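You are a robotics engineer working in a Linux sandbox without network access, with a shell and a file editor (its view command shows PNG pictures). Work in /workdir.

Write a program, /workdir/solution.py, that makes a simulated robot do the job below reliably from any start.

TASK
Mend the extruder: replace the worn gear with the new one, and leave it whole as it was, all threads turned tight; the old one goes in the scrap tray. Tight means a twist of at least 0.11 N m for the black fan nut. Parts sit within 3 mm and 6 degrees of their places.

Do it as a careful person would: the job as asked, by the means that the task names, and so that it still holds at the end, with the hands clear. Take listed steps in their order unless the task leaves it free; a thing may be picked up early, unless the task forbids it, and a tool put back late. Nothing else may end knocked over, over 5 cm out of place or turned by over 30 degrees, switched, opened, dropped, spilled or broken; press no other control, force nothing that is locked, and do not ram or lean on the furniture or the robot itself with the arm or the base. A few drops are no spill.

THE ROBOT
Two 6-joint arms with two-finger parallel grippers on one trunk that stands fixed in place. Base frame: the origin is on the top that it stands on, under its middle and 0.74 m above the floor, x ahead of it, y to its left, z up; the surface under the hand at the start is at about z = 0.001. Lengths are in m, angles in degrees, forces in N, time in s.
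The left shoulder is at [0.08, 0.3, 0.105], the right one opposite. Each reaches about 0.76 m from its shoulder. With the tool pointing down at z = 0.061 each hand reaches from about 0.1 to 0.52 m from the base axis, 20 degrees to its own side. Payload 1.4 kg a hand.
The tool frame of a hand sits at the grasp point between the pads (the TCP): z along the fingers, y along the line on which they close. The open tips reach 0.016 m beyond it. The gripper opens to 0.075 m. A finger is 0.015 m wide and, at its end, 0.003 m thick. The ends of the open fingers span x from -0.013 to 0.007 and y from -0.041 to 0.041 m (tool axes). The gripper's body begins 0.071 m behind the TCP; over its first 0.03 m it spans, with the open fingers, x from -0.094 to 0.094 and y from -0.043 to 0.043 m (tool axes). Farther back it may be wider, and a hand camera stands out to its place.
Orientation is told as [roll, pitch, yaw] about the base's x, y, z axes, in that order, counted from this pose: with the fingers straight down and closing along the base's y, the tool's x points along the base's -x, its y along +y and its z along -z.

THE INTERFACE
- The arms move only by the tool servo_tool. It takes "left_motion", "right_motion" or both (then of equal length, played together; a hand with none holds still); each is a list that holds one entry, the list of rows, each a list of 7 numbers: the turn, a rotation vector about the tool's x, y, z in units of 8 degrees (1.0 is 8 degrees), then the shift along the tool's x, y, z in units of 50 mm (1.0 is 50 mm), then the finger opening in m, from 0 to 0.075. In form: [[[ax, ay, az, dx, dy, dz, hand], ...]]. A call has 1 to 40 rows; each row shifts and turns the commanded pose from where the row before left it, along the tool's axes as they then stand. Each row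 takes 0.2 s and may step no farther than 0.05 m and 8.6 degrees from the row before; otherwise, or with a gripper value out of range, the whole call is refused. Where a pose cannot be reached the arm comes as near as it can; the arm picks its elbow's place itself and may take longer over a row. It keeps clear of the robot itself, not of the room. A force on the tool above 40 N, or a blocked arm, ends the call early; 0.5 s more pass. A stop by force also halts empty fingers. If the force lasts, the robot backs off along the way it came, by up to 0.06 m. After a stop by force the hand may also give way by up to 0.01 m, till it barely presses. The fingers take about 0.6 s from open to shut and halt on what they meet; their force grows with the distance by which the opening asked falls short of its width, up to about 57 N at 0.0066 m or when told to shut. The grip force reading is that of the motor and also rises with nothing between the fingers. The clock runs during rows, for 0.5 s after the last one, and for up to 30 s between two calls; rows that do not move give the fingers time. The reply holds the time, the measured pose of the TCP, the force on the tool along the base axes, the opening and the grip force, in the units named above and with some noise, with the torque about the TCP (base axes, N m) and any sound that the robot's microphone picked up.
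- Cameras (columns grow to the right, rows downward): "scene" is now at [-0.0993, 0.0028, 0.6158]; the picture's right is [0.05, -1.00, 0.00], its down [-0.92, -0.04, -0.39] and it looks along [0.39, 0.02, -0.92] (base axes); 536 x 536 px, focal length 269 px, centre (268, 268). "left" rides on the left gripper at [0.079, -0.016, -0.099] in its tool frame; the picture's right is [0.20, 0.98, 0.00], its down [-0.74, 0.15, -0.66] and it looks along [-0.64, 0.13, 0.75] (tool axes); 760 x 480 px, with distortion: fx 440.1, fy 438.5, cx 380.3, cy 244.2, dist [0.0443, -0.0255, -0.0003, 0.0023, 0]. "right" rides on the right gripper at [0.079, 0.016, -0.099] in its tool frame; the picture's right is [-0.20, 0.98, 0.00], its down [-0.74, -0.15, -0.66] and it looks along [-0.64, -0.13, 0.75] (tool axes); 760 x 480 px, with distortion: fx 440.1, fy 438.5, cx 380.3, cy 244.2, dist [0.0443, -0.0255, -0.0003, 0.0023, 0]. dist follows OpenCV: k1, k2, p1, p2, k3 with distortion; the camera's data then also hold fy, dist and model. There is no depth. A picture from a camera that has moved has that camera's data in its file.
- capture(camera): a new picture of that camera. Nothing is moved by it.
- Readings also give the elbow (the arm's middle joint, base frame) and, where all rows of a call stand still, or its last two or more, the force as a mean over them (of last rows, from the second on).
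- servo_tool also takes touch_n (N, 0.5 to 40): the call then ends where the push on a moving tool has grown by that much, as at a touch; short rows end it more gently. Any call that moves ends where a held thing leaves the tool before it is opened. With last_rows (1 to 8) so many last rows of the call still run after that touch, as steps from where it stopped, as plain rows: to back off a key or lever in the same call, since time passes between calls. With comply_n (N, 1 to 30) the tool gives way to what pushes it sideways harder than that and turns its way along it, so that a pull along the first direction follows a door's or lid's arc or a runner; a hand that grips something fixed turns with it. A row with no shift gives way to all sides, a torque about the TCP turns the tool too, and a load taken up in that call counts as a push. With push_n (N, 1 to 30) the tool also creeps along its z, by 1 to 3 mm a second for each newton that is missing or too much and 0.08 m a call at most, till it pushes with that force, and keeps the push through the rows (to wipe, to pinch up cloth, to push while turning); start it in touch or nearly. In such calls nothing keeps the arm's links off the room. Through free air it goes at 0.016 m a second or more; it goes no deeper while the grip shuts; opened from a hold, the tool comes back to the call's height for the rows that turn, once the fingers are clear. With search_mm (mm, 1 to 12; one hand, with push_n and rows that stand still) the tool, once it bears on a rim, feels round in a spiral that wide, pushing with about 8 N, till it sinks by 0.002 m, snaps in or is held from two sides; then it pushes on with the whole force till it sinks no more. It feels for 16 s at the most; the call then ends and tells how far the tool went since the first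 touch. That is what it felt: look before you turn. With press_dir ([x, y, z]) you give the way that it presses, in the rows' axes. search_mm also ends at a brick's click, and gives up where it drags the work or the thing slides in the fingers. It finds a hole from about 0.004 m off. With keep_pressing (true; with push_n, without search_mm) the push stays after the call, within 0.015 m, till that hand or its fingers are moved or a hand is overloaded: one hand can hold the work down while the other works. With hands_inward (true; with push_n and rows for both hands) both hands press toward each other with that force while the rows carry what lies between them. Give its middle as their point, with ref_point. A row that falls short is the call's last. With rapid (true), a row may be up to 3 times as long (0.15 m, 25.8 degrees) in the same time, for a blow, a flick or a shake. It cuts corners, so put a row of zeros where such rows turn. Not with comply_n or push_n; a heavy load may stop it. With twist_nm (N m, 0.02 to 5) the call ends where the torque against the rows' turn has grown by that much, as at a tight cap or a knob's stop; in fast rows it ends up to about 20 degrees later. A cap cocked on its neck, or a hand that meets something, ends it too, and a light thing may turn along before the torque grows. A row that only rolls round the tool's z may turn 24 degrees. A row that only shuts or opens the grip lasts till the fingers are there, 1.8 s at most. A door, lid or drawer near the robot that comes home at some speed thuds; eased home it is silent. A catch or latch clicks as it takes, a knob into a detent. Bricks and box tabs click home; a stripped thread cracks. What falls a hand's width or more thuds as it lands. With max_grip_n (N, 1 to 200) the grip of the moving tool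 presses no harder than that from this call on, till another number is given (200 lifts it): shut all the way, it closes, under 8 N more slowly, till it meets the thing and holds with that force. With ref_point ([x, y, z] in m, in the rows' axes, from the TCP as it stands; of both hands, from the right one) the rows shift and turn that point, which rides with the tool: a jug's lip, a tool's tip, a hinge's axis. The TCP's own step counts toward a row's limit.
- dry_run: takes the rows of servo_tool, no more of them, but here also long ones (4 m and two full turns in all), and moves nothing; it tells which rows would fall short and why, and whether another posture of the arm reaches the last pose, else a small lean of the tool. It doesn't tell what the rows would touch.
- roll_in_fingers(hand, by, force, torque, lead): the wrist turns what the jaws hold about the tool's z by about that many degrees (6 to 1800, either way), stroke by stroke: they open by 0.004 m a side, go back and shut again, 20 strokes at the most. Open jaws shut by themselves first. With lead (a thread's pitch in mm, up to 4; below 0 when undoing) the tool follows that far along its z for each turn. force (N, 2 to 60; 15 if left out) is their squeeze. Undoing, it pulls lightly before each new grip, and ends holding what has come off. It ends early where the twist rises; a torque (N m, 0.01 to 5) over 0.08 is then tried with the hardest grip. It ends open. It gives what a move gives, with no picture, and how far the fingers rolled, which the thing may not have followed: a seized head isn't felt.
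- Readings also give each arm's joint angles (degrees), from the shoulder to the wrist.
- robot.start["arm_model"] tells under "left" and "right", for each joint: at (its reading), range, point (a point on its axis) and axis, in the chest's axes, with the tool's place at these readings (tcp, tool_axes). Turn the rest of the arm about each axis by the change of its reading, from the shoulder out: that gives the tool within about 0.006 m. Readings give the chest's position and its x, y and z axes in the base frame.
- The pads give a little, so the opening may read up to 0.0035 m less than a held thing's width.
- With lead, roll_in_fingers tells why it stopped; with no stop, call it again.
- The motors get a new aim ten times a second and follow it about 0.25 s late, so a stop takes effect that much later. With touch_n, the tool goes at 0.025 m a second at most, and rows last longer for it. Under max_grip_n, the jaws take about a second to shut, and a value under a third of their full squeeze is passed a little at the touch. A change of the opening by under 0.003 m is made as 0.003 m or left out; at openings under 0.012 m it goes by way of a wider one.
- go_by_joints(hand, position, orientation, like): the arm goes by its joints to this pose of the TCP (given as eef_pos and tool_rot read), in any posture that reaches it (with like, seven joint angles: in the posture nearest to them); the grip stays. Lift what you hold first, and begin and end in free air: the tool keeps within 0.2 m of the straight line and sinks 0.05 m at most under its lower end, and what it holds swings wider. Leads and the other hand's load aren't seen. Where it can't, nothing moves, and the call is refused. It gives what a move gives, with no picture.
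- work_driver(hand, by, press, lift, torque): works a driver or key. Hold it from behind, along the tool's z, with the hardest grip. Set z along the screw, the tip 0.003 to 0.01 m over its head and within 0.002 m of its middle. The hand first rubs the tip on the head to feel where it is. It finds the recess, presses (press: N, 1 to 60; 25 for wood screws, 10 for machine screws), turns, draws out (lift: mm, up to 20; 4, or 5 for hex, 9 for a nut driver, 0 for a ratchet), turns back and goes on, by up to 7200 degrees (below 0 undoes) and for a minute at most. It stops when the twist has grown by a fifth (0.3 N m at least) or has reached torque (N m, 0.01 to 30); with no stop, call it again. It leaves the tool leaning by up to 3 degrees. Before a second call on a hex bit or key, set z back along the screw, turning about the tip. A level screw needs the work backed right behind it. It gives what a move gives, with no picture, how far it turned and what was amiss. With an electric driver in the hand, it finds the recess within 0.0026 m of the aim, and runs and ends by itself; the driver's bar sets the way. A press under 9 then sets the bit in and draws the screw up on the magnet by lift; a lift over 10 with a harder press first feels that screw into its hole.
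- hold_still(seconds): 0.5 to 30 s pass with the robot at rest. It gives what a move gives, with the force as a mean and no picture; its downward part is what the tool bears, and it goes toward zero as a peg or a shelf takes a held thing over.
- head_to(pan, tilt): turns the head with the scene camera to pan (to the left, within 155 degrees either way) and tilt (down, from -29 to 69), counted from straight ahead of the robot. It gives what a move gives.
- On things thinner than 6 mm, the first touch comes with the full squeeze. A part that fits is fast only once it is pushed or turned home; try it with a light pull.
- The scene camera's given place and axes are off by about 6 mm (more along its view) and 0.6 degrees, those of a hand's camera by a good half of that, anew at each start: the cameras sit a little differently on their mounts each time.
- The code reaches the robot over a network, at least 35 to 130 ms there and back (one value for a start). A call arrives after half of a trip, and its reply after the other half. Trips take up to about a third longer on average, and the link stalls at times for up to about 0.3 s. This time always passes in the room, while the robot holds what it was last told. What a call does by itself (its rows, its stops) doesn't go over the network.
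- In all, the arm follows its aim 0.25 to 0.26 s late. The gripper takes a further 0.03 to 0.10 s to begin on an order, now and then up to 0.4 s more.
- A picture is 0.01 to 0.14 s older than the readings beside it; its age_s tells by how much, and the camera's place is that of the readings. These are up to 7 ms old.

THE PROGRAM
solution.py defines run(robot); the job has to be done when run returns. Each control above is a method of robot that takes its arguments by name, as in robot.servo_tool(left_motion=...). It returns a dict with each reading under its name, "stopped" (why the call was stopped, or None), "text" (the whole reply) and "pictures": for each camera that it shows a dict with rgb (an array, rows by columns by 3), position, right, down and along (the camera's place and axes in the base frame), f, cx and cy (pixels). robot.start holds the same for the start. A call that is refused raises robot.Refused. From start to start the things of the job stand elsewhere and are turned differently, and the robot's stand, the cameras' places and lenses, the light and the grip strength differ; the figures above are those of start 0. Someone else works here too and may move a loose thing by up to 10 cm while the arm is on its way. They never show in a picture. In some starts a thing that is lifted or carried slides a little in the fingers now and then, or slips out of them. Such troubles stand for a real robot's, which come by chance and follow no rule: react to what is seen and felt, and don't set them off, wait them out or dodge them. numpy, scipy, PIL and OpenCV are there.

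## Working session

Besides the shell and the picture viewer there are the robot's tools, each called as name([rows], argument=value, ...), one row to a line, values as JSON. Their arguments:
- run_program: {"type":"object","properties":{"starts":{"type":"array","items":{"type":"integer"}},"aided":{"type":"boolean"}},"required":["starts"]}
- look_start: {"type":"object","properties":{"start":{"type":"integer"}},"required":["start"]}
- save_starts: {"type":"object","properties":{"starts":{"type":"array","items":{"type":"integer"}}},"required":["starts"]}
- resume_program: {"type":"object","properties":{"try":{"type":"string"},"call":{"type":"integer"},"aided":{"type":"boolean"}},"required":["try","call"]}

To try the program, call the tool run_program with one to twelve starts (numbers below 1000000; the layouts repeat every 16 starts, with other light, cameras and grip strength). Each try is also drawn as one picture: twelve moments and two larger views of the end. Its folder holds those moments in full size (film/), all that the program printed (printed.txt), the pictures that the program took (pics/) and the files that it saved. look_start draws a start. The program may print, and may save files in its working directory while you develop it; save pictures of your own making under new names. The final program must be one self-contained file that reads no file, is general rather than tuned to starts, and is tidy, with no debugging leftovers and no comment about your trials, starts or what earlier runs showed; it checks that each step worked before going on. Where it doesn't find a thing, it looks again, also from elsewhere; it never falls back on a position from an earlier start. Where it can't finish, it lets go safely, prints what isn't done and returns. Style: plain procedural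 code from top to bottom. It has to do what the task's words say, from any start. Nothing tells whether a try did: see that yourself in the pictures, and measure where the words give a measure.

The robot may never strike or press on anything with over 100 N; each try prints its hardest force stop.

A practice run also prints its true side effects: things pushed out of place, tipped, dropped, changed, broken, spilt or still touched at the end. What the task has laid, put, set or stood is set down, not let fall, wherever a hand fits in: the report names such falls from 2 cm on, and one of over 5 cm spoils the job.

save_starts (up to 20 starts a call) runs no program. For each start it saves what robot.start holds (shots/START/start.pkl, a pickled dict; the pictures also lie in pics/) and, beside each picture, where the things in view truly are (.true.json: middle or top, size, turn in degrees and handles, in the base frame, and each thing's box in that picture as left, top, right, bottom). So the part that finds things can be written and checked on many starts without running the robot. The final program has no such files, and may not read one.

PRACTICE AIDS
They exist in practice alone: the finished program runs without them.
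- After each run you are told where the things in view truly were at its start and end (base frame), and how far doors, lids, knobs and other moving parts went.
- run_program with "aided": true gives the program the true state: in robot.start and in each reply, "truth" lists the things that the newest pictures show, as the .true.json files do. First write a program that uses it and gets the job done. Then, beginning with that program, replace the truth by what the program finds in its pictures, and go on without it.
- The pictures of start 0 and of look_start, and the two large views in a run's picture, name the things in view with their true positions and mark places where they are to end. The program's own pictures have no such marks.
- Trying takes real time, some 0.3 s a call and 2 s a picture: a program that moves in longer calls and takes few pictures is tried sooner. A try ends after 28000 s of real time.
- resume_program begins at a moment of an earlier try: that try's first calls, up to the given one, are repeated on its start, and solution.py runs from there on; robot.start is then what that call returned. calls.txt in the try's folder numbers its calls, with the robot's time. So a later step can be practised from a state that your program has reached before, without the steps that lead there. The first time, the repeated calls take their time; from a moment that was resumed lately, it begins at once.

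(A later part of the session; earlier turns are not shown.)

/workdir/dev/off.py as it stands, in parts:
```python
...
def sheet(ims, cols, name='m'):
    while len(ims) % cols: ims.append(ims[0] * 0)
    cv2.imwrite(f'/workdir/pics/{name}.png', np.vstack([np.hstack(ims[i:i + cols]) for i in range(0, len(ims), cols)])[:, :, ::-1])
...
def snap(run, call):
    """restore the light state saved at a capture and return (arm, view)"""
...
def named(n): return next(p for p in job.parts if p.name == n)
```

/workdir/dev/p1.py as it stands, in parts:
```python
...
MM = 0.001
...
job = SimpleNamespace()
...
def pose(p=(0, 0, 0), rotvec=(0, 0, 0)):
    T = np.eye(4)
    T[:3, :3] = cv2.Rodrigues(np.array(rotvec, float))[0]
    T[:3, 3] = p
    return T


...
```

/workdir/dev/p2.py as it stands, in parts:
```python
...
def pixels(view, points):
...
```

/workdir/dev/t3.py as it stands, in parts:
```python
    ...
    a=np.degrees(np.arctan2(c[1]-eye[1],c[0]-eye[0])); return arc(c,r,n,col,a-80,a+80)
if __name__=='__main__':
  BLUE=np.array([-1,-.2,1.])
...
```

```bash
cd /workdir; cat dev/p6.py
```

```text
# ---------------------------------------------------------------- taking hold

def grasp_pose(part, P, yaw, lean):
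    """The hand's pose for holding a part at P; yaw counts from the part's own x."""
    middle = part.height - part.bite / 2 + 0.006 * np.sin(lean * DEG)
    return P @ hand_pose(UP * middle, yaw, lean) @ pose(UP * part.bite / 2)


def seat_merit(arm, part, yaw, lean):
    """How well the arm reaches a part's seat and the top of the studs with this grasp."""
    seat = job.extruder @ part.seat
    turns = (0, STROKE / 2, STROKE) if part.kind == "nut" else (0,)
    return min(reach_of(arm, grasp_pose(part, seat, yaw - turn, lean), part.clear - seat[2, 3]) for turn in turns)


def plan_grasps(arm):
    """Choose each part's grasp: plates by their sides, gears and bearing along the gap between the posts."""
    for part in job.parts:
        ahead = bearing_of(arm, job.extruder[:3, 3]) - yaw_of(job.extruder) + STROKE / 2
        yaws = {"nut": (ahead, ahead - 20, ahead + 20), "gear": (-55, 125), "bearing": (-50, 130)}.get(part.kind, (0,))
        part.grasp = first_good([(yaw, lean) for lean in LEANS for yaw in yaws], lambda grasp: seat_merit(arm, part, *grasp))
        note('grasp', part.name, part.grasp)
        if part.grasp is None:
            raise Trouble(f"the seat of the {part.name} is out of reach")


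def plan_pick(arm, part):
    """A grasp for a part on the table, if possible one that will also do at its seat."""
    yaw, ahead = part.grasp[0], bearing_of(arm, part.pose[:3, 3])
    stances = [upright(part.pose[:3, 3], ahead + turn - yaw) for turn in TURNS] if part.round else [part.pose]
    direct = [(P, yaw, lean) for lean in sorted(LEANS, key=lambda lean: abs(lean - part.grasp[1]))
              if seat_merit(arm, part, yaw, lean) > 0.5 for P in stances]
    other = [(P, yaw + turn, lean) for lean in (*LEANS, 32, 40) for P in stances
             for turn in ((0,) if part.round else (0, 90, -90, 180))]
    for options in (direct, other):
        best = first_good(options, lambda option: room(arm, grasp_pose(part, *option), 0.035, part))
        if best is not None:
            part.pose = best[0]
            return best[1:]
    raise Trouble(f"the fingers cannot get at the {part.name}")


def check_table(arm, part):
    """Look at a part from close above, correct its pose, and see whether it stands in the tray."""
    view = look(arm)
    P = spot(part, view, part.pose[:3, 3], 0.04)
    truth(part)
    if P is None:
        job.letdowns.append(part.pose[:3, 3])
        part.place = "lost"
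        raise Mishap(f"the {part.name} is not where it was")
    red, green, _ = ring_colour(view, P, 1.4 * part.half + 0.006)
    part.place, part.pose = "tray" if over(job.tray, TRAY, P[:3, 3]) and red > 1.4 * green else "table", P


def close_in(arm, part, grasp, deeper=0.0):
    """Lower the open fingers round a part, or deeper than its grasp; returns the height that is left."""
    target = grasp_pose(part, part.pose, *grasp)
    above = shifted(target, UP * (part.bite + 0.005))
    slide(arm, above)
    settle(arm, above, 0.8 * MM, 2)
    return lower(arm, shifted(target, UP * -deeper))


def take_hold(arm, part, force=GRIP):
    grip(arm, 0.0, force)
    if abs(width(arm) - 2 * part.half + MM) > 3 * MM:
        grip(arm, part.opening)
        raise Mishap(f"the fingers missed the {part.name}")


def carry(arm, part):
    """From now on the part rides in the fingers, which have centred it."""
    arm.held, arm.hold, part.place = part, inv(where(arm)) @ part.pose, "hand"
    arm.hold[1, 3] = 0


def release(arm, place):
    part, arm.held = arm.held, None
    part.place, part.pose = place, where(arm) @ arm.hold
    grip(arm, part.opening)


def over_seat(part, foot):
    """A part's pose straight above its seat."""
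    return job.extruder @ pose(UP * (foot - part.seat[2, 3])) @ part.seat


def draw_out(arm, part, foot):
    """Lift the hand straight up from a part's height, and on to where it is clear of the studs."""
    here = where(arm)
    stopped = slide(arm, shifted(here, UP * (part.clear - foot)), 0.005)
    return stopped or part.clear < HOVER and slide(arm, eased(arm, shifted(here, UP * (HOVER - foot))), 0.008)


def reach_in(arm, part, grasp):
    """Put the open fingers round a part that is on the extruder."""
    grip(arm, part.opening)
    above = eased(arm, grasp_pose(part, over_seat(part, HOVER), *grasp))
    travel(arm, above)
    if not check_extruder(arm, part):
        raise Mishap(f"the {part.name} is not on the extruder")
    if not settle(arm, above, 0.004, 0):
        travel(arm, above)
    settle(arm, above, MM)
    if part.clear < HOVER:
        slide(arm, grasp_pose(part, over_seat(part, part.clear), *grasp), 0.008)
        sight(arm, part)
    part.pose = over_seat(part, part.seat[2, 3] if part.place == "seat" else part.pose[2, 3])
    left = close_in(arm, part, grasp)
    if left > 0.7 * part.bite:
        raise Mishap(f"the fingers did not get round the {part.name}")
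    settle(arm, shifted(grasp_pose(part, part.pose, *grasp), UP * max(left, 0) * (part.kind == "gear")), tries=2)
    state(arm, 'round ' + part.name)


def pick_from_table(arm, part):
    grip(arm, part.opening + 0.004)
    for _ in range(3):
        grasp, believed = plan_pick(arm, part), part.pose[:3, 3]
        travel(arm, shifted(grasp_pose(part, part.pose, *grasp), UP * 0.035))
        check_table(arm, part)
        if np.linalg.norm(part.pose[:3, 3] - believed) < 0.008:
            break
    close_in(arm, part, grasp, part.height - part.bite + 0.009)
    level = apply(where(arm), np.r_[FINGER_FRONT, FINGER_BACK] + UP * 1.7 * MM)[:, 2].min()
    note('level', level / MM, 'believed', part.pose[2, 3] / MM)
    if level > part.pose[2, 3] + 0.009:
        raise Mishap(f"the fingers did not get round the {part.name}")
    part.pose[2, 3] = level
    check_table(arm, part)
    target = grasp_pose(part, part.pose, *grasp)
    slide(arm, target)
    settle(arm, target, 0.8 * MM, 2)
    state(arm, 'round ' + part.name)
    take_hold(arm, part)
    carry(arm, part)
    slide(arm, shifted(where(arm), UP * 0.012))
    check_hold(arm, look(arm))


def pick_from_extruder(arm, part):
    if part.kind == "nut":
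        unscrew(arm, part)
    else:
        reach_in(arm, part, part.grasp)
        take_hold(arm, part)
    carry(arm, part)
    if draw_out(arm, part, part.pose[2, 3]):
        raise Mishap(f"the {part.name} does not come off")
    check_hold(arm, look(arm))


# ---------------------------------------------------------------- the nuts

def stroke(arm, part, start, end, lift=0.0, **options):
    """Turn the hand round a nut from one yaw to another; returns why it was stopped."""
    shares = np.linspace(0, 1, int(abs(end - start) / (20 if options.get("rapid") else 8)) + 2)
    poses = [grasp_pose(part, shifted(part.pose, UP * lift * s), start + s * (end - start), part.grasp[1]) for s in shares]
    path = [read_of(arm, T) for T in poses]
    if options.get("rapid"):
        path.insert(0, read_pose(arm))
    return play(arm, path + path[-1:] * 3, **options)


def swing_back(arm, part, to, turns):
    """Let go of a nut that has made so many turns, and go back for a new grip."""
    grip(arm, part.opening)
    part.pose[2, 3] = max(part.pose[2, 3] + turns * PITCH, part.seat[2, 3])
    stroke(arm, part, to + wrapped(facing(where(arm)) - yaw_of(part.pose) - to), to, rapid=True)
    settle(arm, grasp_pose(part, part.pose, to, part.grasp[1]), 1.2 * MM, 2)


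def unscrew(arm, part):
    """Undo a nut stroke by stroke under a light pull, until it follows the pull."""
    end, lean = part.grasp
    reach_in(arm, part, (end - STROKE, lean))
    part.tight = False
    for k in range(45):
        take_hold(arm, part)
        hold, level = inv(where(arm)) @ part.pose, tip_of(where(arm))[2]
        stroke(arm, part, end - STROKE, end, 3 * MM)
        state(arm, f'undo {k} rise %.1f' % ((tip_of(where(arm))[2] - level) / MM))
        if tip_of(where(arm))[2] - level > 2 * MM and not slide(arm, shifted(where(arm), UP * 4 * MM), touch_n=4):
            if tip_of(where(arm))[2] - level > 5 * MM:
                part.pose = where(arm) @ hold
                return
        swing_back(arm, part, end - STROKE, STROKE / 360)
    raise Mishap("a nut does not come off")


def tighten(arm, part, friction):
    """Turn a nut on in small steps with the hardest grip; says whether its twist has reached TIGHT."""
    take_hold(arm, part, 200)
    twists = [0.0]
    for yaw in part.grasp[0] - np.arange(0, STROKE, 7.5):
        stroke(arm, part, yaw, yaw - 7.5)
        twists.append(reading(arm, "moment")[2] - friction)
        if np.mean(twists[-2:]) >= TIGHT:
            break
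    note('twists', np.array(twists), 'friction', friction)
    return np.mean(twists[-2:]) >= TIGHT


def screw_on(arm, part):
    """Run a nut down its stud, and tighten it."""
    start, free_twists = part.grasp[0], []
    reach_in(arm, part, part.grasp)
    for k in range(45):
        take_hold(arm, part)
        stopped = stroke(arm, part, start, start - STROKE, -1.5 * MM, twist_nm=0.08)
        twist, friction = reading(arm, "moment")[2], np.median(free_twists + [0.02])
        state(arm, f'do {k}')
        swing_back(arm, part, start, -STROKE / 360)
        if not stopped and twist < friction + 0.1:
            free_twists.append(twist)
        elif tighten(arm, part, friction):
            grip(arm, part.opening)
            slide(arm, shifted(where(arm), UP * 0.018))
            part.tight = check_extruder(arm, part) and part.place == "seat"
            return
        else:
            swing_back(arm, part, start, -STROKE / 360)
    raise Mishap("a nut does not get tight")


# ---------------------------------------------------------------- putting down

def set_down(arm, P):
    """Lower the held part to pose P until it stands, let go, and see that it is there."""
    part = arm.held
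    travel(arm, shifted(P @ inv(arm.hold), UP * 0.022))
    check_hold(arm, look(arm))
    target = P @ inv(arm.hold)
    slide(arm, shifted(target, UP * 0.01))
    if lower(arm, shifted(target, UP * -0.012)) > 0.02:
        job.letdowns.append(P[:3, 3])
        raise Mishap(f"something is in the way of the {part.name}")
    release(arm, "table")
    part.pose = upright([*part.pose[:2, 3], corners_of(part, part.pose)[:, 2].min()], yaw_of(part.pose))
    slide(arm, shifted(where(arm), UP * 0.035))
    check_table(arm, part)


def park(arm):
    """Stand the held part on a bare place of the table, from which it can be taken to its seat again."""
    part = arm.held
    size = part.half * (1 if part.round else 1.4)
    places = job.bare[(job.bare[:, 3] > size + 0.008) & (gaps(job.bare[:, :3]) > size + 0.018), :3]
    places = places[(np.linalg.norm(places, axis=1) > MAST + 0.11) & ~over(job.tray, TRAY, places)]
    for point in job.letdowns:
        places = places[np.linalg.norm(places - point, axis=1) > size + 0.02]
    from_work, from_arm = (np.linalg.norm((places - point)[:, :2], axis=1) for point in (job.extruder[:3, 3], arm.points[0]))
    places = places[np.argsort(np.abs(from_work - 0.13) + 0.7 * np.abs(from_arm - 0.3))]
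    held_yaw = facing(inv(arm.hold))

    def merit(P):
        fits = room(arm, P @ inv(arm.hold), 0.04, part)
        return min(fits, room(arm, grasp_pose(part, P, *part.grasp), 0.04, part)) if fits > 0 else fits

    arm.held = None
    P = first_good((upright(point, bearing_of(arm, point) + turn - held_yaw) for point in places[:120] for turn in TURNS[:7]), merit)
    arm.held = part
    if P is None:
        raise Trouble(f"there is no room to put the {part.name} down")
    note('park at', rel(P), yaw_of(P))
    set_down(arm, P)


def look_at_tray(arm):
    """See where the tray stands now."""
    points = search_places(job.tray[:3, 3])
    for _ in range(30):
        point = points.pop(0) if points else job.tray[:3, 3]
        T = viewpoint(arm, point)
        if T is not None:
            travel(arm, T)
            view = look(arm)
            mask_out(view, corners_of(arm.held, view.tool @ arm.hold), 6)
            tray = find_tray(view, point, 0.2, 2 * MM)
            if tray is not None:
                job.tray = tray
                if np.linalg.norm(tray[:3, 3] - point) < 0.03:
                    return
                points.insert(0, tray[:3, 3])
    raise Trouble("the scrap tray is nowhere to be seen")


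def scrap(arm):
    """Stand the held part in the tray; it may go in aslant where the arm needs to lean."""
    look_at_tray(arm)
    part, held_yaw = arm.held, facing(inv(arm.hold))

    def options():
        for lean in (0, 6, 12, 18, 24, 30):
            for along in (0, 0.02, -0.02):
                point = apply(job.tray, (along, 0, TRAY_FLOOR))
                for yaw in bearing_of(arm, point) + np.array(TURNS):
                    axis = apply(upright((0, 0, 0), yaw), (0, -1, 0))
                    yield turned(upright(point + UP * part.half * np.sin(lean * DEG), yaw - held_yaw), axis * lean * DEG, point)

    P = first_good(options(), lambda P: room(arm, shifted(P @ inv(arm.hold), UP * 0.007), 0.03, part))
    if P is None:
        raise Trouble("the scrap tray is out of reach")
    note('scrap at', rel(P), tilt_of(P))
    set_down(arm, P)


def suits_seat(arm):
    """Whether the held part can be fitted as it lies in the fingers."""
    part, T = arm.held, job.extruder @ arm.held.seat @ inv(arm.hold)
    turned_by = wrapped(facing(inv(arm.hold)) - part.grasp[0])
    return abs(turned_by) < 20 and reach_of(arm, T, part.clear - part.seat[2, 3]) > 0.25


def foot_of(arm):
    return (where(arm) @ arm.hold)[2, 3]


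def feel_in(arm, until):
    """Feel round for the hole under a light push; says whether the held part's foot sank below a height."""
    before = where(arm) @ arm.hold
    play(arm, [np.eye(4)] * 3, push_n=5, search_mm=5, press_dir=(-where(arm)[2, :3]).tolist())
    state(arm, 'searched foot %.1f' % (foot_of(arm) / MM))
    return foot_of(arm) < until and np.linalg.norm((where(arm) @ arm.hold - before)[:2, 3]) < 0.005


def measure_hold(arm):
    view = sight(arm)
    if view is None:
        raise Mishap("the extruder cannot be made out")
    check_hold(arm, view)


def thread_on(arm):
    """Slip the held part over its studs or the shaft, lower it as far as it goes, and let go."""
    part = arm.held
    caught = part.mouth - 0.004

    def at(foot):
        return over_seat(part, foot) @ inv(arm.hold)

    travel(arm, eased(arm, at(HOVER)))
    measure_hold(arm)
    if part.clear < HOVER:
        settle(arm, eased(arm, at(HOVER)), MM)
        slide(arm, at(part.clear), 0.008)
        slide(arm, at(part.mouth + 0.006))
        measure_hold(arm)
    for _ in range(4):
        settle(arm, at(part.mouth + 0.003), 0.5 * MM)
        state(arm, 'at mouth')
        lower(arm, at(part.mouth - 0.007))
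        if foot_of(arm) < caught or feel_in(arm, caught):
            break
        slide(arm, at(part.mouth + 0.006))
        measure_hold(arm)
    else:
        raise Mishap(f"the {part.name} does not slip on")
    if part.kind != "nut":
        for _ in range(2):
            lower(arm, shifted(where(arm), UP * (part.seat[2, 3] - 0.003 - foot_of(arm))))
            if foot_of(arm) < part.seat[2, 3] + 0.004 or feel_in(arm, part.seat[2, 3] + 0.004):
                break
    note('let go at', foot_of(arm) / MM)
    release(arm, "threaded")
    draw_out(arm, part, part.pose[2, 3])
    if not check_extruder(arm, part):
        raise Mishap(f"the {part.name} is not on the extruder")


# ---------------------------------------------------------------- the job

def back_off(arm):
    """After a mishap, draw the hand straight up; what does not come along is let go."""
    for _ in range(2):
        if not arm.held and width(arm) < OPEN - 0.01:
            grip(arm, max(arm.opening, width(arm) + 0.006))
        here = where(arm)
        over = np.linalg.norm((tip_of(here) - job.extruder[:3, 3])[:2]) < 0.05
        rise = max(HOVER + 0.012 - tip_of(here)[2], 0.003) if over else 0.03
        try:
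            if not slide(arm, eased(arm, shifted(here, UP * rise)), touch_n=10):
                return
            if arm.held and over:
                release(arm, "lost")
        except Mishap as mishap:
            print(mishap)


def bring(arm, part, goal):
    """Bring a part to the table, the tray or its seat, from wherever it is."""
    for attempt in range(12):
        try:
            if part.place == "lost":
                search(arm, part)
            on_extruder = part.place in ("seat", "threaded")
            if goal == "seat" and part.kind == "nut" and on_extruder and not part.tight:
                screw_on(arm, part)
            elif part.place != goal:
                if not arm.held:
                    (pick_from_extruder if on_extruder else pick_from_table)(arm, part)
                if goal == "seat" and attempt % 4 != 3 and suits_seat(arm):
                    thread_on(arm)
                else:
                    (scrap if goal == "tray" else park)(arm)
            if part.place == goal and (goal != "seat" or part.kind != "nut" or part.tight):
                note('DONE', part.name, goal); checkpoint()
                return
        except Mishap as mishap:
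            print(f"{mishap}; trying again")
            note('MISHAP', str(mishap))
            back_off(arm)
    raise Trouble(f"the {part.name} could not be brought to the {goal}")


def leave(arm):
    """Put down what the hand holds, and take it clear of the work."""
    for attempt in range(5):
        try:
            back_off(arm)
            if arm.held and attempt < 3:
                park(arm)
            elif arm.held:
                lower(arm, shifted(where(arm), UP * (FLOOR - foot_of(arm))))
                release(arm, "lost")
                back_off(arm)
            travel(arm, arm.aside)
            return
        except (Mishap, Trouble, job.robot.Refused) as problem:
            print(f"the hand is not yet clear: {problem}")


def run(robot):
    job.robot, job.reply, job.letdowns, job.dead_ends = robot, robot.start, [], []
    job.robot = Counting(robot)
    arm, to_do = None, [("extruder", "view")]
    try:
        left, right = make_arm("left"), make_arm("right")
        spread_arms((left, right))
        survey()
        arm = left if job.extruder[1, 3] > -0.007 else right
        job.arm = arm
        arm.aside = where(arm)
        new, worn, *stack = job.parts
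        to_do = [(new, "table")] + [(part, "table") for part in stack[::-1]] + [(worn, "tray"), (new, "seat")]
        to_do += [(part, "seat") for part in stack]
        calibrate(arm)
        plan_grasps(arm)
        while to_do:
            bring(arm, *to_do[0])
            to_do.pop(0)
        print("The extruder is mended.")
    except (Mishap, Trouble, robot.Refused) as problem:
        print(f"Stopped: {problem}. Not done:", ", ".join(f"{getattr(part, 'name', part)} to {goal}" for part, goal in to_do))
    if arm is not None:
        leave(arm)
```

```bash
cd /workdir; cat dev/off.py dev/dbg.py dev/mk.py
```

```text
# offline helpers: from off import *
import sys, json, pickle, glob, os
for _k in range(1, 8):
    if os.path.exists(f'/workdir/dev/p{_k}.py'): exec(compile(open(f'/workdir/dev/p{_k}.py').read(), f'p{_k}.py', 'exec'))
exec(open('/workdir/dev/dbg.py').read())
def state_of(run, call):
    vars(job).update(pickle.load(open(f'/workdir/runs/{run}/state_{call}.pkl', 'rb'))); return job.arm
def pic(run, call):
    calls = [int(l.split()[0]) for l in open(f'/workdir/runs/{run}/calls.txt') if 'capture' in l]
    files = sorted((f for f in glob.glob(f'/workdir/runs/{run}/pics/*.png') if not os.path.basename(f).startswith('000_')), key=lambda f: int(os.path.basename(f).split('_')[0]))
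    return files[calls.index(call)]
def raw(run, n, cam='left'):
    f = pic(run, n)[:-4]
    p = json.load(open(f + '.json')); p['rgb'] = cv2.imread(f + '.png')[:, :, ::-1].copy(); return p
def load(run, n, arm, opening=0.05):
    job.robot = SimpleNamespace(capture=lambda camera: {'pictures': {camera: raw(run, n, camera)}})
    job.reply[arm.side + '_grip_width'] = opening
    return look(arm)
def sheet(ims, cols, name='m'):
    while len(ims) % cols: ims.append(ims[0] * 0)
    cv2.imwrite(f'/workdir/pics/{name}.png', np.vstack([np.hstack(ims[i:i + cols]) for i in range(0, len(ims), cols)])[:, :, ::-1])
def zoom(view, edges, half=70, z=3):
    im = overlay(view, edges, z); c = (pixels(view, edges[:, :3].mean(0)) * z).astype(int); h = half * z
    im = cv2.copyMakeBorder(im, h, h, h, h, cv2.BORDER_CONSTANT); c = np.clip(c, 0, (im.shape[1] - 2 * h, im.shape[0] - 2 * h))
    return im[c[1]:c[1] + 2 * h, c[0]:c[0] + 2 * h].copy()
_SN = {}
def snap(run, call):
    """restore the light state saved at a capture and return (arm, view)"""
    if run not in _SN:
        f = open(f'/workdir/runs/{run}/snaps.pkl', 'rb'); d = {}
        try:
            while True: k, v = pickle.load(f); d[k] = v
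        except EOFError: pass
        _SN[run] = d
    import copy
    s = copy.deepcopy(_SN[run][call]); job.extruder, job.tray, job.letdowns, job.dead_ends = s['extruder'], s['tray'], s['letdowns'], []
    job.parts = make_parts(); job.reply = {'time_s': 0}
    for p, (a, b, c) in zip(job.parts, s['parts']): p.place, p.pose, p.tight = a, b, c
    arm = job.arm = SimpleNamespace(**s['arm'], sightings=s['sightings'], held=next((p for p in job.parts if p.name == s['held']), None))
    return arm, load(run, call, arm, s['width'])
def named(n): return next(p for p in job.parts if p.name == n)
# ---- development helpers
import pickle, base64, os, time
np.set_printoptions(precision=2, suppress=True, linewidth=200)
import sys
LOGFILE = sys.stdout if os.path.exists('/workdir/dev/p1.py') and os.getcwd() == '/workdir/dev' else open('log.txt', 'w')
DBG = SimpleNamespace(n=0, calls=0, truth=[], pics=0)
def note(*a):
    print(f"[{DBG.calls} {job.reply.get('time_s'):.0f}]", *[(round(float(x), 3) if isinstance(x, (float, np.floating)) else x) for x in a], flush=True, file=LOGFILE)
def overlay(view, edges, z=2, colour=(0, 255, 0)):
    im = cv2.resize(view.rgb, None, fx=z, fy=z, interpolation=cv2.INTER_CUBIC)
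    uv = pixels(view, edges[:, :3])
    for u, ok in zip(uv * z + (z - 1) / 2, unmasked(view, uv)):
        cv2.circle(im, (int(round(u[0])), int(round(u[1]))), 1, colour if ok else (255, 0, 255), -1)
    return im
def draw(view, edges, tag=''):
    DBG.n += 1
    im = overlay(view, edges)
    if view.rgb.shape[1] > 700 and tag not in ('far',): im = im[:640, 440:1080]
    cv2.imwrite(f"fit_{DBG.calls:04d}_{DBG.n:03d}_{tag}.jpg", im[:, :, ::-1])
def rel(T):
    return (T[:3, 3] - job.extruder[:3, 3]) / MM
def state(arm, tag=''):
    T = where(arm); r = job.reply
    note(tag, 'tip', (tip_of(T) - job.extruder[:3, 3]) / MM, 'yaw %.1f' % facing(T), 'F', reading(arm, 'ft_force'), 'Mz', reading(arm, 'moment')[2], 'g', r[arm.side + '_grip_width'], r[arm.side + '_finger_force'], (r['stopped'] or '').replace('the force on the tool changed by as much as was asked', 'touch').split('; the c')[0][:90])
class Counting:
    def __init__(s, robot): s.r = robot; s.start = robot.start; s.Refused = robot.Refused
    def __getattr__(s, k):
        f = getattr(s.r, k)
        def g(**kw):
            DBG.calls += 1
            r = f(**kw)
            if k == 'capture' and hasattr(job, 'arm') and LOGFILE is not sys.stdout: snapshot()
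            if r.get('truth') is not None and k == 'capture': DBG.truth = r['truth']
            if k != 'capture':
                extra = [l for l in r['text'].split('\n') if l.strip() and not l.startswith(('left_', 'right_', 'chest', 'head', 'time_s', 'left joints', 'right joints')) and 'changed by as much' not in l]
                extra = [l for l in extra if 'the force on the tool changed' not in l]
                if extra: note('   >>', ' | '.join(extra)[:300])
            return r
        return g
def true_extruder():
    x, y = job.extruder[:2, 3]
    return np.array([round((x - .005) / .05) * .05 + .005, round((y - .0175) / .05) * .05 + .0175, 0])
def truth(part):
    for t in DBG.truth:
        if 'centre' in t and part.name.split()[-1] in t['name'].split()[-1:] and (part.kind != 'gear' or part.name == t['name']):
            note('     truth', t['name'], (np.array(t['centre']) - UP * part.height / 2 - true_extruder()) / MM, t['yaw'], t['tilt'])
SNAP = None
def snapshot():
    global SNAP
    if SNAP is None: SNAP = open('snaps.pkl', 'wb')
    a = job.arm
    pickle.dump((DBG.calls, dict(parts=[(p.place, p.pose, p.tight) for p in job.parts], tray=job.tray, extruder=job.extruder, width=width(a), letdowns=job.letdowns, held=a.held and a.held.name,
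        arm={k: v for k, v in vars(a).items() if k not in ('held', 'sightings')}, sightings=a.sightings[:5] + a.sightings[5:][-10:])), SNAP); SNAP.flush()
def checkpoint():
    d = {k: v for k, v in vars(job).items() if k not in ('robot',)}
    d['reply'] = {k: v for k, v in job.reply.items() if k != 'pictures'}
    pickle.dump(d, open(f"state_{DBG.calls}.pkl", "wb")); note('checkpoint', DBG.calls)
#!/usr/bin/env python3
"""mk.py dev [extra.py] [run call]  |  mk.py final"""
import sys, re, base64, os
a = sys.argv[1:]
parts = [open(f'/workdir/dev/p{k}.py').read().rstrip('\n') for k in range(1, 7)]
src = '\n\n\n'.join(parts) + '\n'
if a[0] == 'final':
    out = []
    for l in src.split('\n'):
        if re.match(r'\s*(if [^:]*: )?(note|draw|state|truth|checkpoint)\(', l) or 'Counting(' in l or l.strip() == 'job.arm = arm':
            continue
        out.append(l)
    src = '\n'.join(out)
    assert not re.search(r'\b(note|draw|state|truth|checkpoint)\(', src), re.search(r'.*\b(note|draw|state|truth|checkpoint)\(.*', src).group(0)
else:
    src += '\n\n' + open('/workdir/dev/dbg.py').read()
    rest = a[1:]
    if rest and rest[-1].isdigit():
        call, run = rest.pop(), rest.pop()
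        src += f"\nRESUME_CALL={call}\nRESUME_STATE={base64.b64encode(open(f'/workdir/runs/{run}/state_{call}.pkl','rb').read())!r}\n"
    for e in rest:
        src += '\n\n' + open(f'/workdir/dev/{e}.py').read()
compile(src, 'solution.py', 'exec')
open('/workdir/solution.py', 'w').write(src)
print(len(src.split('\n')), 'lines')
```

```bash
cd /workdir; for r in 014_start19 014_start39; do grep -n -B6 -A14 "slipped" runs/$r/log.txt | cut -c1-220 | head -60; echo ------; done
```

```text
307-[484 769]      truth worn gear [-0.   0.5 55. ] -90.0 0
308-[488 773]    shares [0.8  0.8  0.81 0.81 0.71 0.71]
309-[488 773] sight 0.808 [ 0.55 -0.02 -0.82] [-0.1  -0.05  0.12]
310-[492 779] lower 0.3 tip [ 0.06  1.24 65.26] yaw -54.6 F [-1.  -0.2  0.4] Mz 0.03 g 0.022 0.0 
311-[494 781] round worn gear tip [ 0.32 -0.49 65.53] yaw -54.8 F [ 0.2 -0.2  0.5] Mz -0.03 g 0.022 0.1 
312-[496 783]    >> stopped in row 8 (left hand): the held thing left the tool; the commanded pose is now the measured one
313:[496 785] MISHAP the worn gear slipped out of the fingers
314-[500 790]    shares [0.84 0.84 0.85 0.85 0.73 0.73 0.76 0.74 0.72 0.72 0.73 0.72 0.72 0.73 0.69 0.69 0.74 0.74 0.67 0.67 0.68 0.68 0.67 0.67 0.7  0.7  0.68 0.67 0.69 0.69 0.7  0.71]
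315-[500 790] sight 0.85 [0.05 0.49 1.03] [0.08 0.09 0.03]
316-[500 790]    threaded worn gear [ 0.03 -0.11 55.34] 0.682 0.911
317-[500 790]      truth worn gear [-0.  -0.5 55. ] -73.0 0
318-[503 792]    shares [0.77 0.77 0.8  0.8  0.71 0.71]
319-[503 792] sight 0.797 [0.14 0.34 0.27] [ 0.12 -0.1   0.  ]
320-[503 792]    threaded worn gear [ 0.07 -0.11 55.17] 0.476 0.818
321-[503 792]      truth worn gear [-0.  -0.5 55. ] -73.0 0
322-[505 794]    shares [0.78 0.78 0.79 0.79 0.7  0.7 ]
323-[505 794] sight 0.792 [-0.5  -0.88 -1.03] [-0.12 -0.12 -0.09]
324-[508 799] lower 1.4 tip [ 0.29 -0.07 66.35] yaw -54.5 F [ 0.8 -0.1  0.6] Mz -0.01 g 0.023 0.1 
325-[508 799] round worn gear tip [ 0.29 -0.07 66.35] yaw -54.5 F [ 0.8 -0.1  0.6] Mz -0.01 g 0.023 0.1 
326-[512 804]    swing 0.353
327-[512 804]    by size [ 1.43 -1.6   0.17] slid
--
466-[675 1049] round fan tip [ 40.91 185.96   5.13] yaw -16.4 F [-1.1  0.1  0.3] Mz 0.0 g 0.059 0.1 
467-[678 1052]    swing -0.213
468-[678 1052]    by size [ 1.12 -0.32 -0.54] 
469-[678 1052] hold fan 0.817 [ 0.51 -0.21  0.14] [ 0.03 -0.01 -0.12] at [ 39.55 186.24  12.38] tilt 0.064
470-[678 1052]      truth cooling fan [ 43.  187.5  13. ] -106.0 0
471-[679 1052]    >> heard: thud | stopped in row 26 (left hand): the held thing left the tool; the commanded pose is now the measured one
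472:[679 1059] MISHAP the fan slipped out of the fingers
473-[684 1068]    spot worn gear [-90.37  92.44   1.95] 0.0 tilt 0.694 1.139 False True [97.38 77.95 47.97]
474-[684 1068]    spot worn gear [-91.71  92.51   1.96] 0.0 tilt 2.574 0.679 False True [98.01 77.98 48.47]
475-[684 1068]    spot worn gear [-86.9   92.67   1.99] 0.0 tilt 4.682 0.598 False True [96.29 77.13 48.84]
476-[684 1068]    spot worn gear [-90.38  92.44   1.95] 55.825 tilt 0.662 1.166 False True [97.31 78.08 48.12]
477-[684 1068]      truth worn gear [-89.   95.5   2. ] -21.0 0
478-[687 1073] lower 8.4 tip [-90.51  92.48   1.33] yaw 0.7 F [ 0.4 -0.1 -0.1] Mz 0.0 g 0.028 0.0 stopped in row 7 (left hand): touch
479-[688 1074] lower 8.4 tip [-90.59  92.51   1.34] yaw 0.7 F [ 0.8 -1.3 -0.3] Mz 0.03 g 0.028 0.1 stopped in row 2 (left hand): touch
480-[688 1074] level 1.434 believed 1.944
481-[689 1074]    spot worn gear [-89.89  90.86   1.43] 0.0 tilt 0.192 1.139 False True [58.17 45.78 26.87]
482-[689 1074]    spot worn gear [-91.94  90.07   1.45] 0.0 tilt 2.724 0.652 False True [58.31 46.22 27.67]
483-[689 1074]    spot worn gear [-89.92  91.27   1.45] 55.825 tilt 2.864 0.571 False True [58.45 46.   27.49]
484-[689 1074]      truth worn gear [-89.   95.5   2. ] -21.0 0
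485-[692 1077] round worn gear tip [-90.44  90.95  12.41] yaw 1.0 F [ 0.1 -0.2  0. ] Mz 0.01 g 0.028 0.2 
486-[695 1080]    swing 0.41
------
60-[123 249]    by size [ 0.2   0.44 -1.59] 
61-[123 249] hold near nut 0.718 [-0.53 -0.31 -0.18] [0. 0. 0.] at [-16.32  15.65 132.65] tilt 0.488
62-[123 249]      truth black fan nut [ 16.  -16.5 113. ] -90.0 0
63-[123 249]      truth black fan nut [-16.   15.5 133. ] 22.0 0
64-[123 249] park at [ 50. 120.   1.] 86.649
65-[124 249]    >> stopped in row 16 (left hand): the held thing left the tool; the commanded pose is now the measured one
66:[124 254] MISHAP the near nut slipped out of the fingers
67-[129 259]    spot near nut [ 49.43 122.89   1.  ] 0.0 tilt 0.733 0.824 False True [68.49 61.3  53.45]
68-[129 259]    spot near nut [ 49.44 122.91   1.  ] 0.0 tilt 0.943 0.824 False True [68.47 61.32 53.46]
69-[129 259]    spot near nut [ 49.42 122.84   1.  ] 0.0 tilt 0.547 0.853 False True [68.46 61.3  53.45]
70-[129 259]    spot near nut [ 49.42 122.87   1.  ] 86.751 tilt 0.533 0.838 False True [68.38 61.18 53.36]
71-[129 259]      truth black fan nut [ 16.  -16.5 113. ] -90.0 0
72-[129 259]      truth black fan nut [ 53.  118.5   2. ] -28.0 0
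73-[129 259] DONE near nut table
74-[129 259] checkpoint 129
75-[132 266]    shares [0.56 0.56 0.6  0.6  0.6  0.6 ]
76-[132 266] sight 0.603 [0.36 0.48 0.21] [-0.01 -0.08 -0.06]
77-[132 266]    threaded far nut [ 16.5  -15.61 112.78] 0.618 0.676
78-[132 266]      truth black fan nut [ 16.  -16.5 113. ] -90.0 0
79-[132 266]      truth black fan nut [ 53.  118.5   2. ] -28.0 0
80-[136 271] lower -0.6 tip [ 15.97 -14.93 116.41] yaw -86.9 F [ 0.2 -1.6  0.2] Mz 0.01 g 0.026 0.1 
------
```

```bash
cd /workdir/dev; cat > drops.py <<'E'
from off import *
import re
def drop_list():
    out = []
    for f in sorted(glob.glob('/workdir/runs/014_start*/log.txt')):
        run = f.split('/')[3]
        for l in open(f):
            m = re.match(r'\[(\d+) \d+\] DROP (.*?) (close|\d+) \[(.*)\] (\S+) (\S+)', l)
            if m: out.append((run, int(m[1]), m[2], m[3] == 'close', np.array(eval(m[4])) * MM, float(m[5]), float(m[6])))
    return out
def crop(view, p, half_mm=40, size=240):
    c = pixels(view, p); d = np.linalg.norm(p - view.pose[:3, 3]); h = half_mm * MM / d * 440
    M = np.array([[size / 2 / h, 0, size / 2 - c[0] * size / 2 / h], [0, size / 2 / h, size / 2 - c[1] * size / 2 / h]])
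    return cv2.warpAffine(view.rgb, M, (size, size), flags=cv2.INTER_CUBIC)
if __name__ == '__main__':
    kinds = sys.argv[1].split(',')
    ims = []
    for run, call, name, close, c, yaw, tilt in sorted(drop_list(), key=lambda d: (d[2].split()[-1], d[6])):
        if close and name.split()[-1] in kinds:
            arm, view = snap(run, call)
            im = crop(view, c + job.extruder[:3, 3], 36 if named(name).half > .015 else 20)
            cv2.putText(im, f'{run[9:]} {call} {name} {tilt:.0f}', (2, 12), 0, .4, (0, 255, 0)); ims.append(im)
    sheet(ims, 6)
E
python3 drops.py cover,sink,fan,guard
```

```text
(no output)
```

View /workdir/pics/m.png

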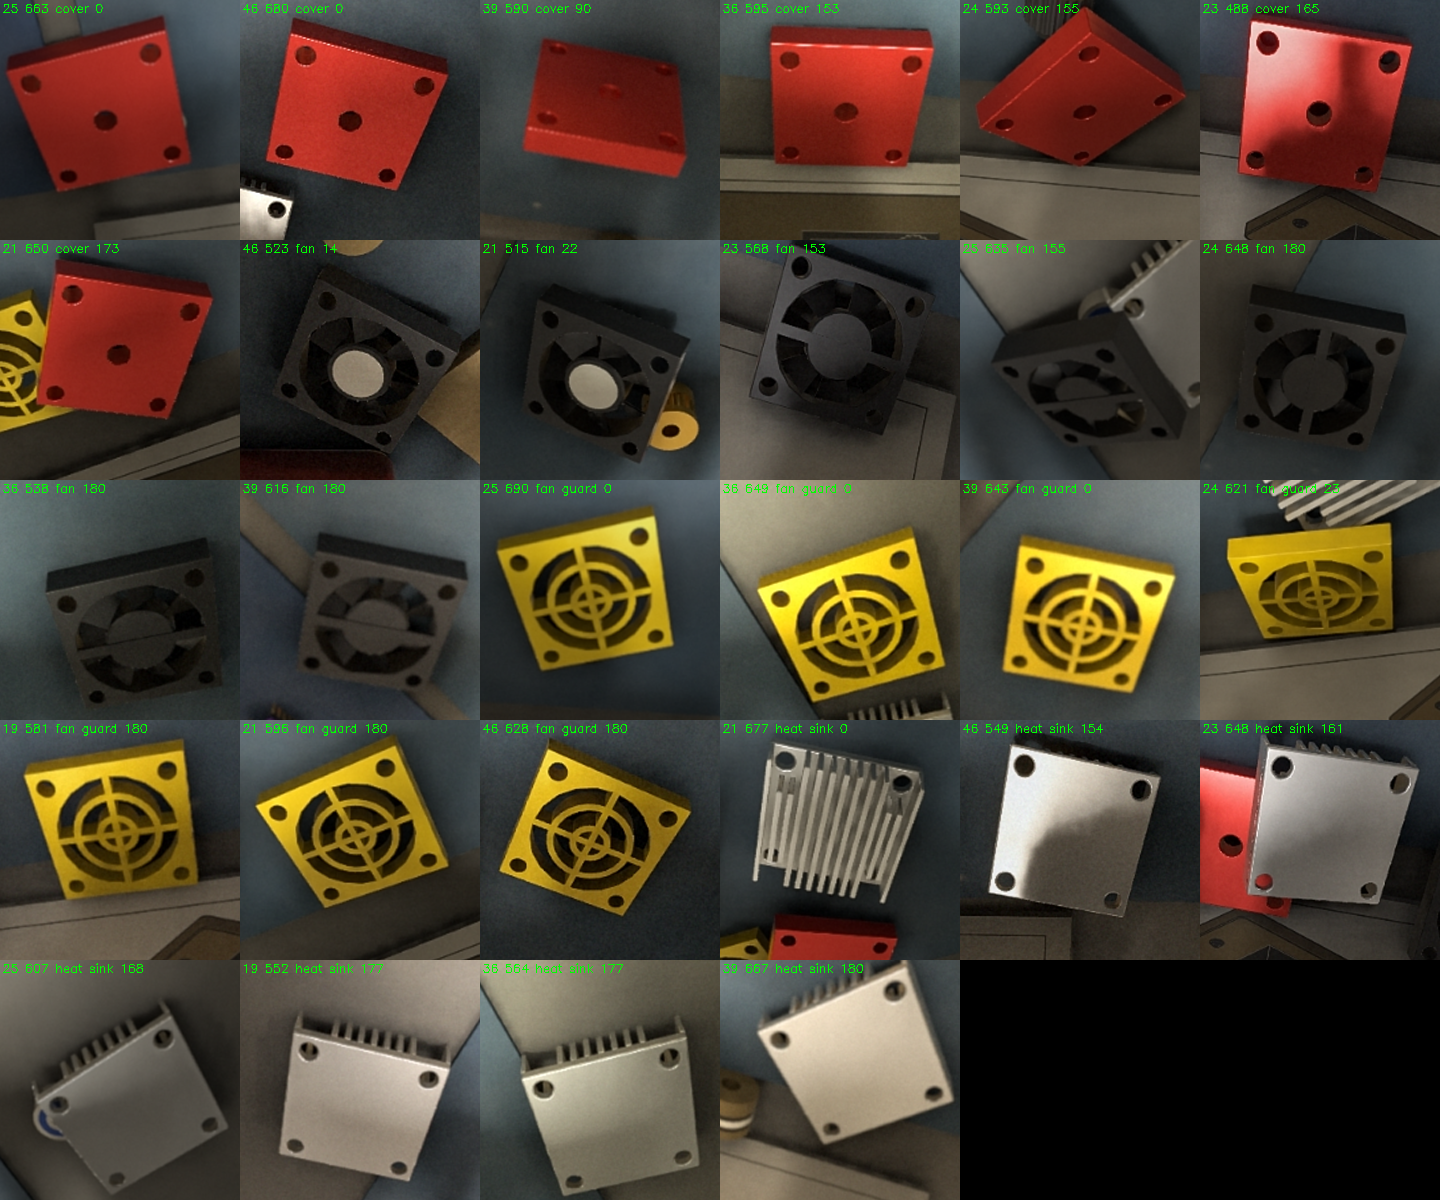

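```bash
cd /workdir/dev; python3 drops.py gear,bearing,nut
```

```text
(no output)
```

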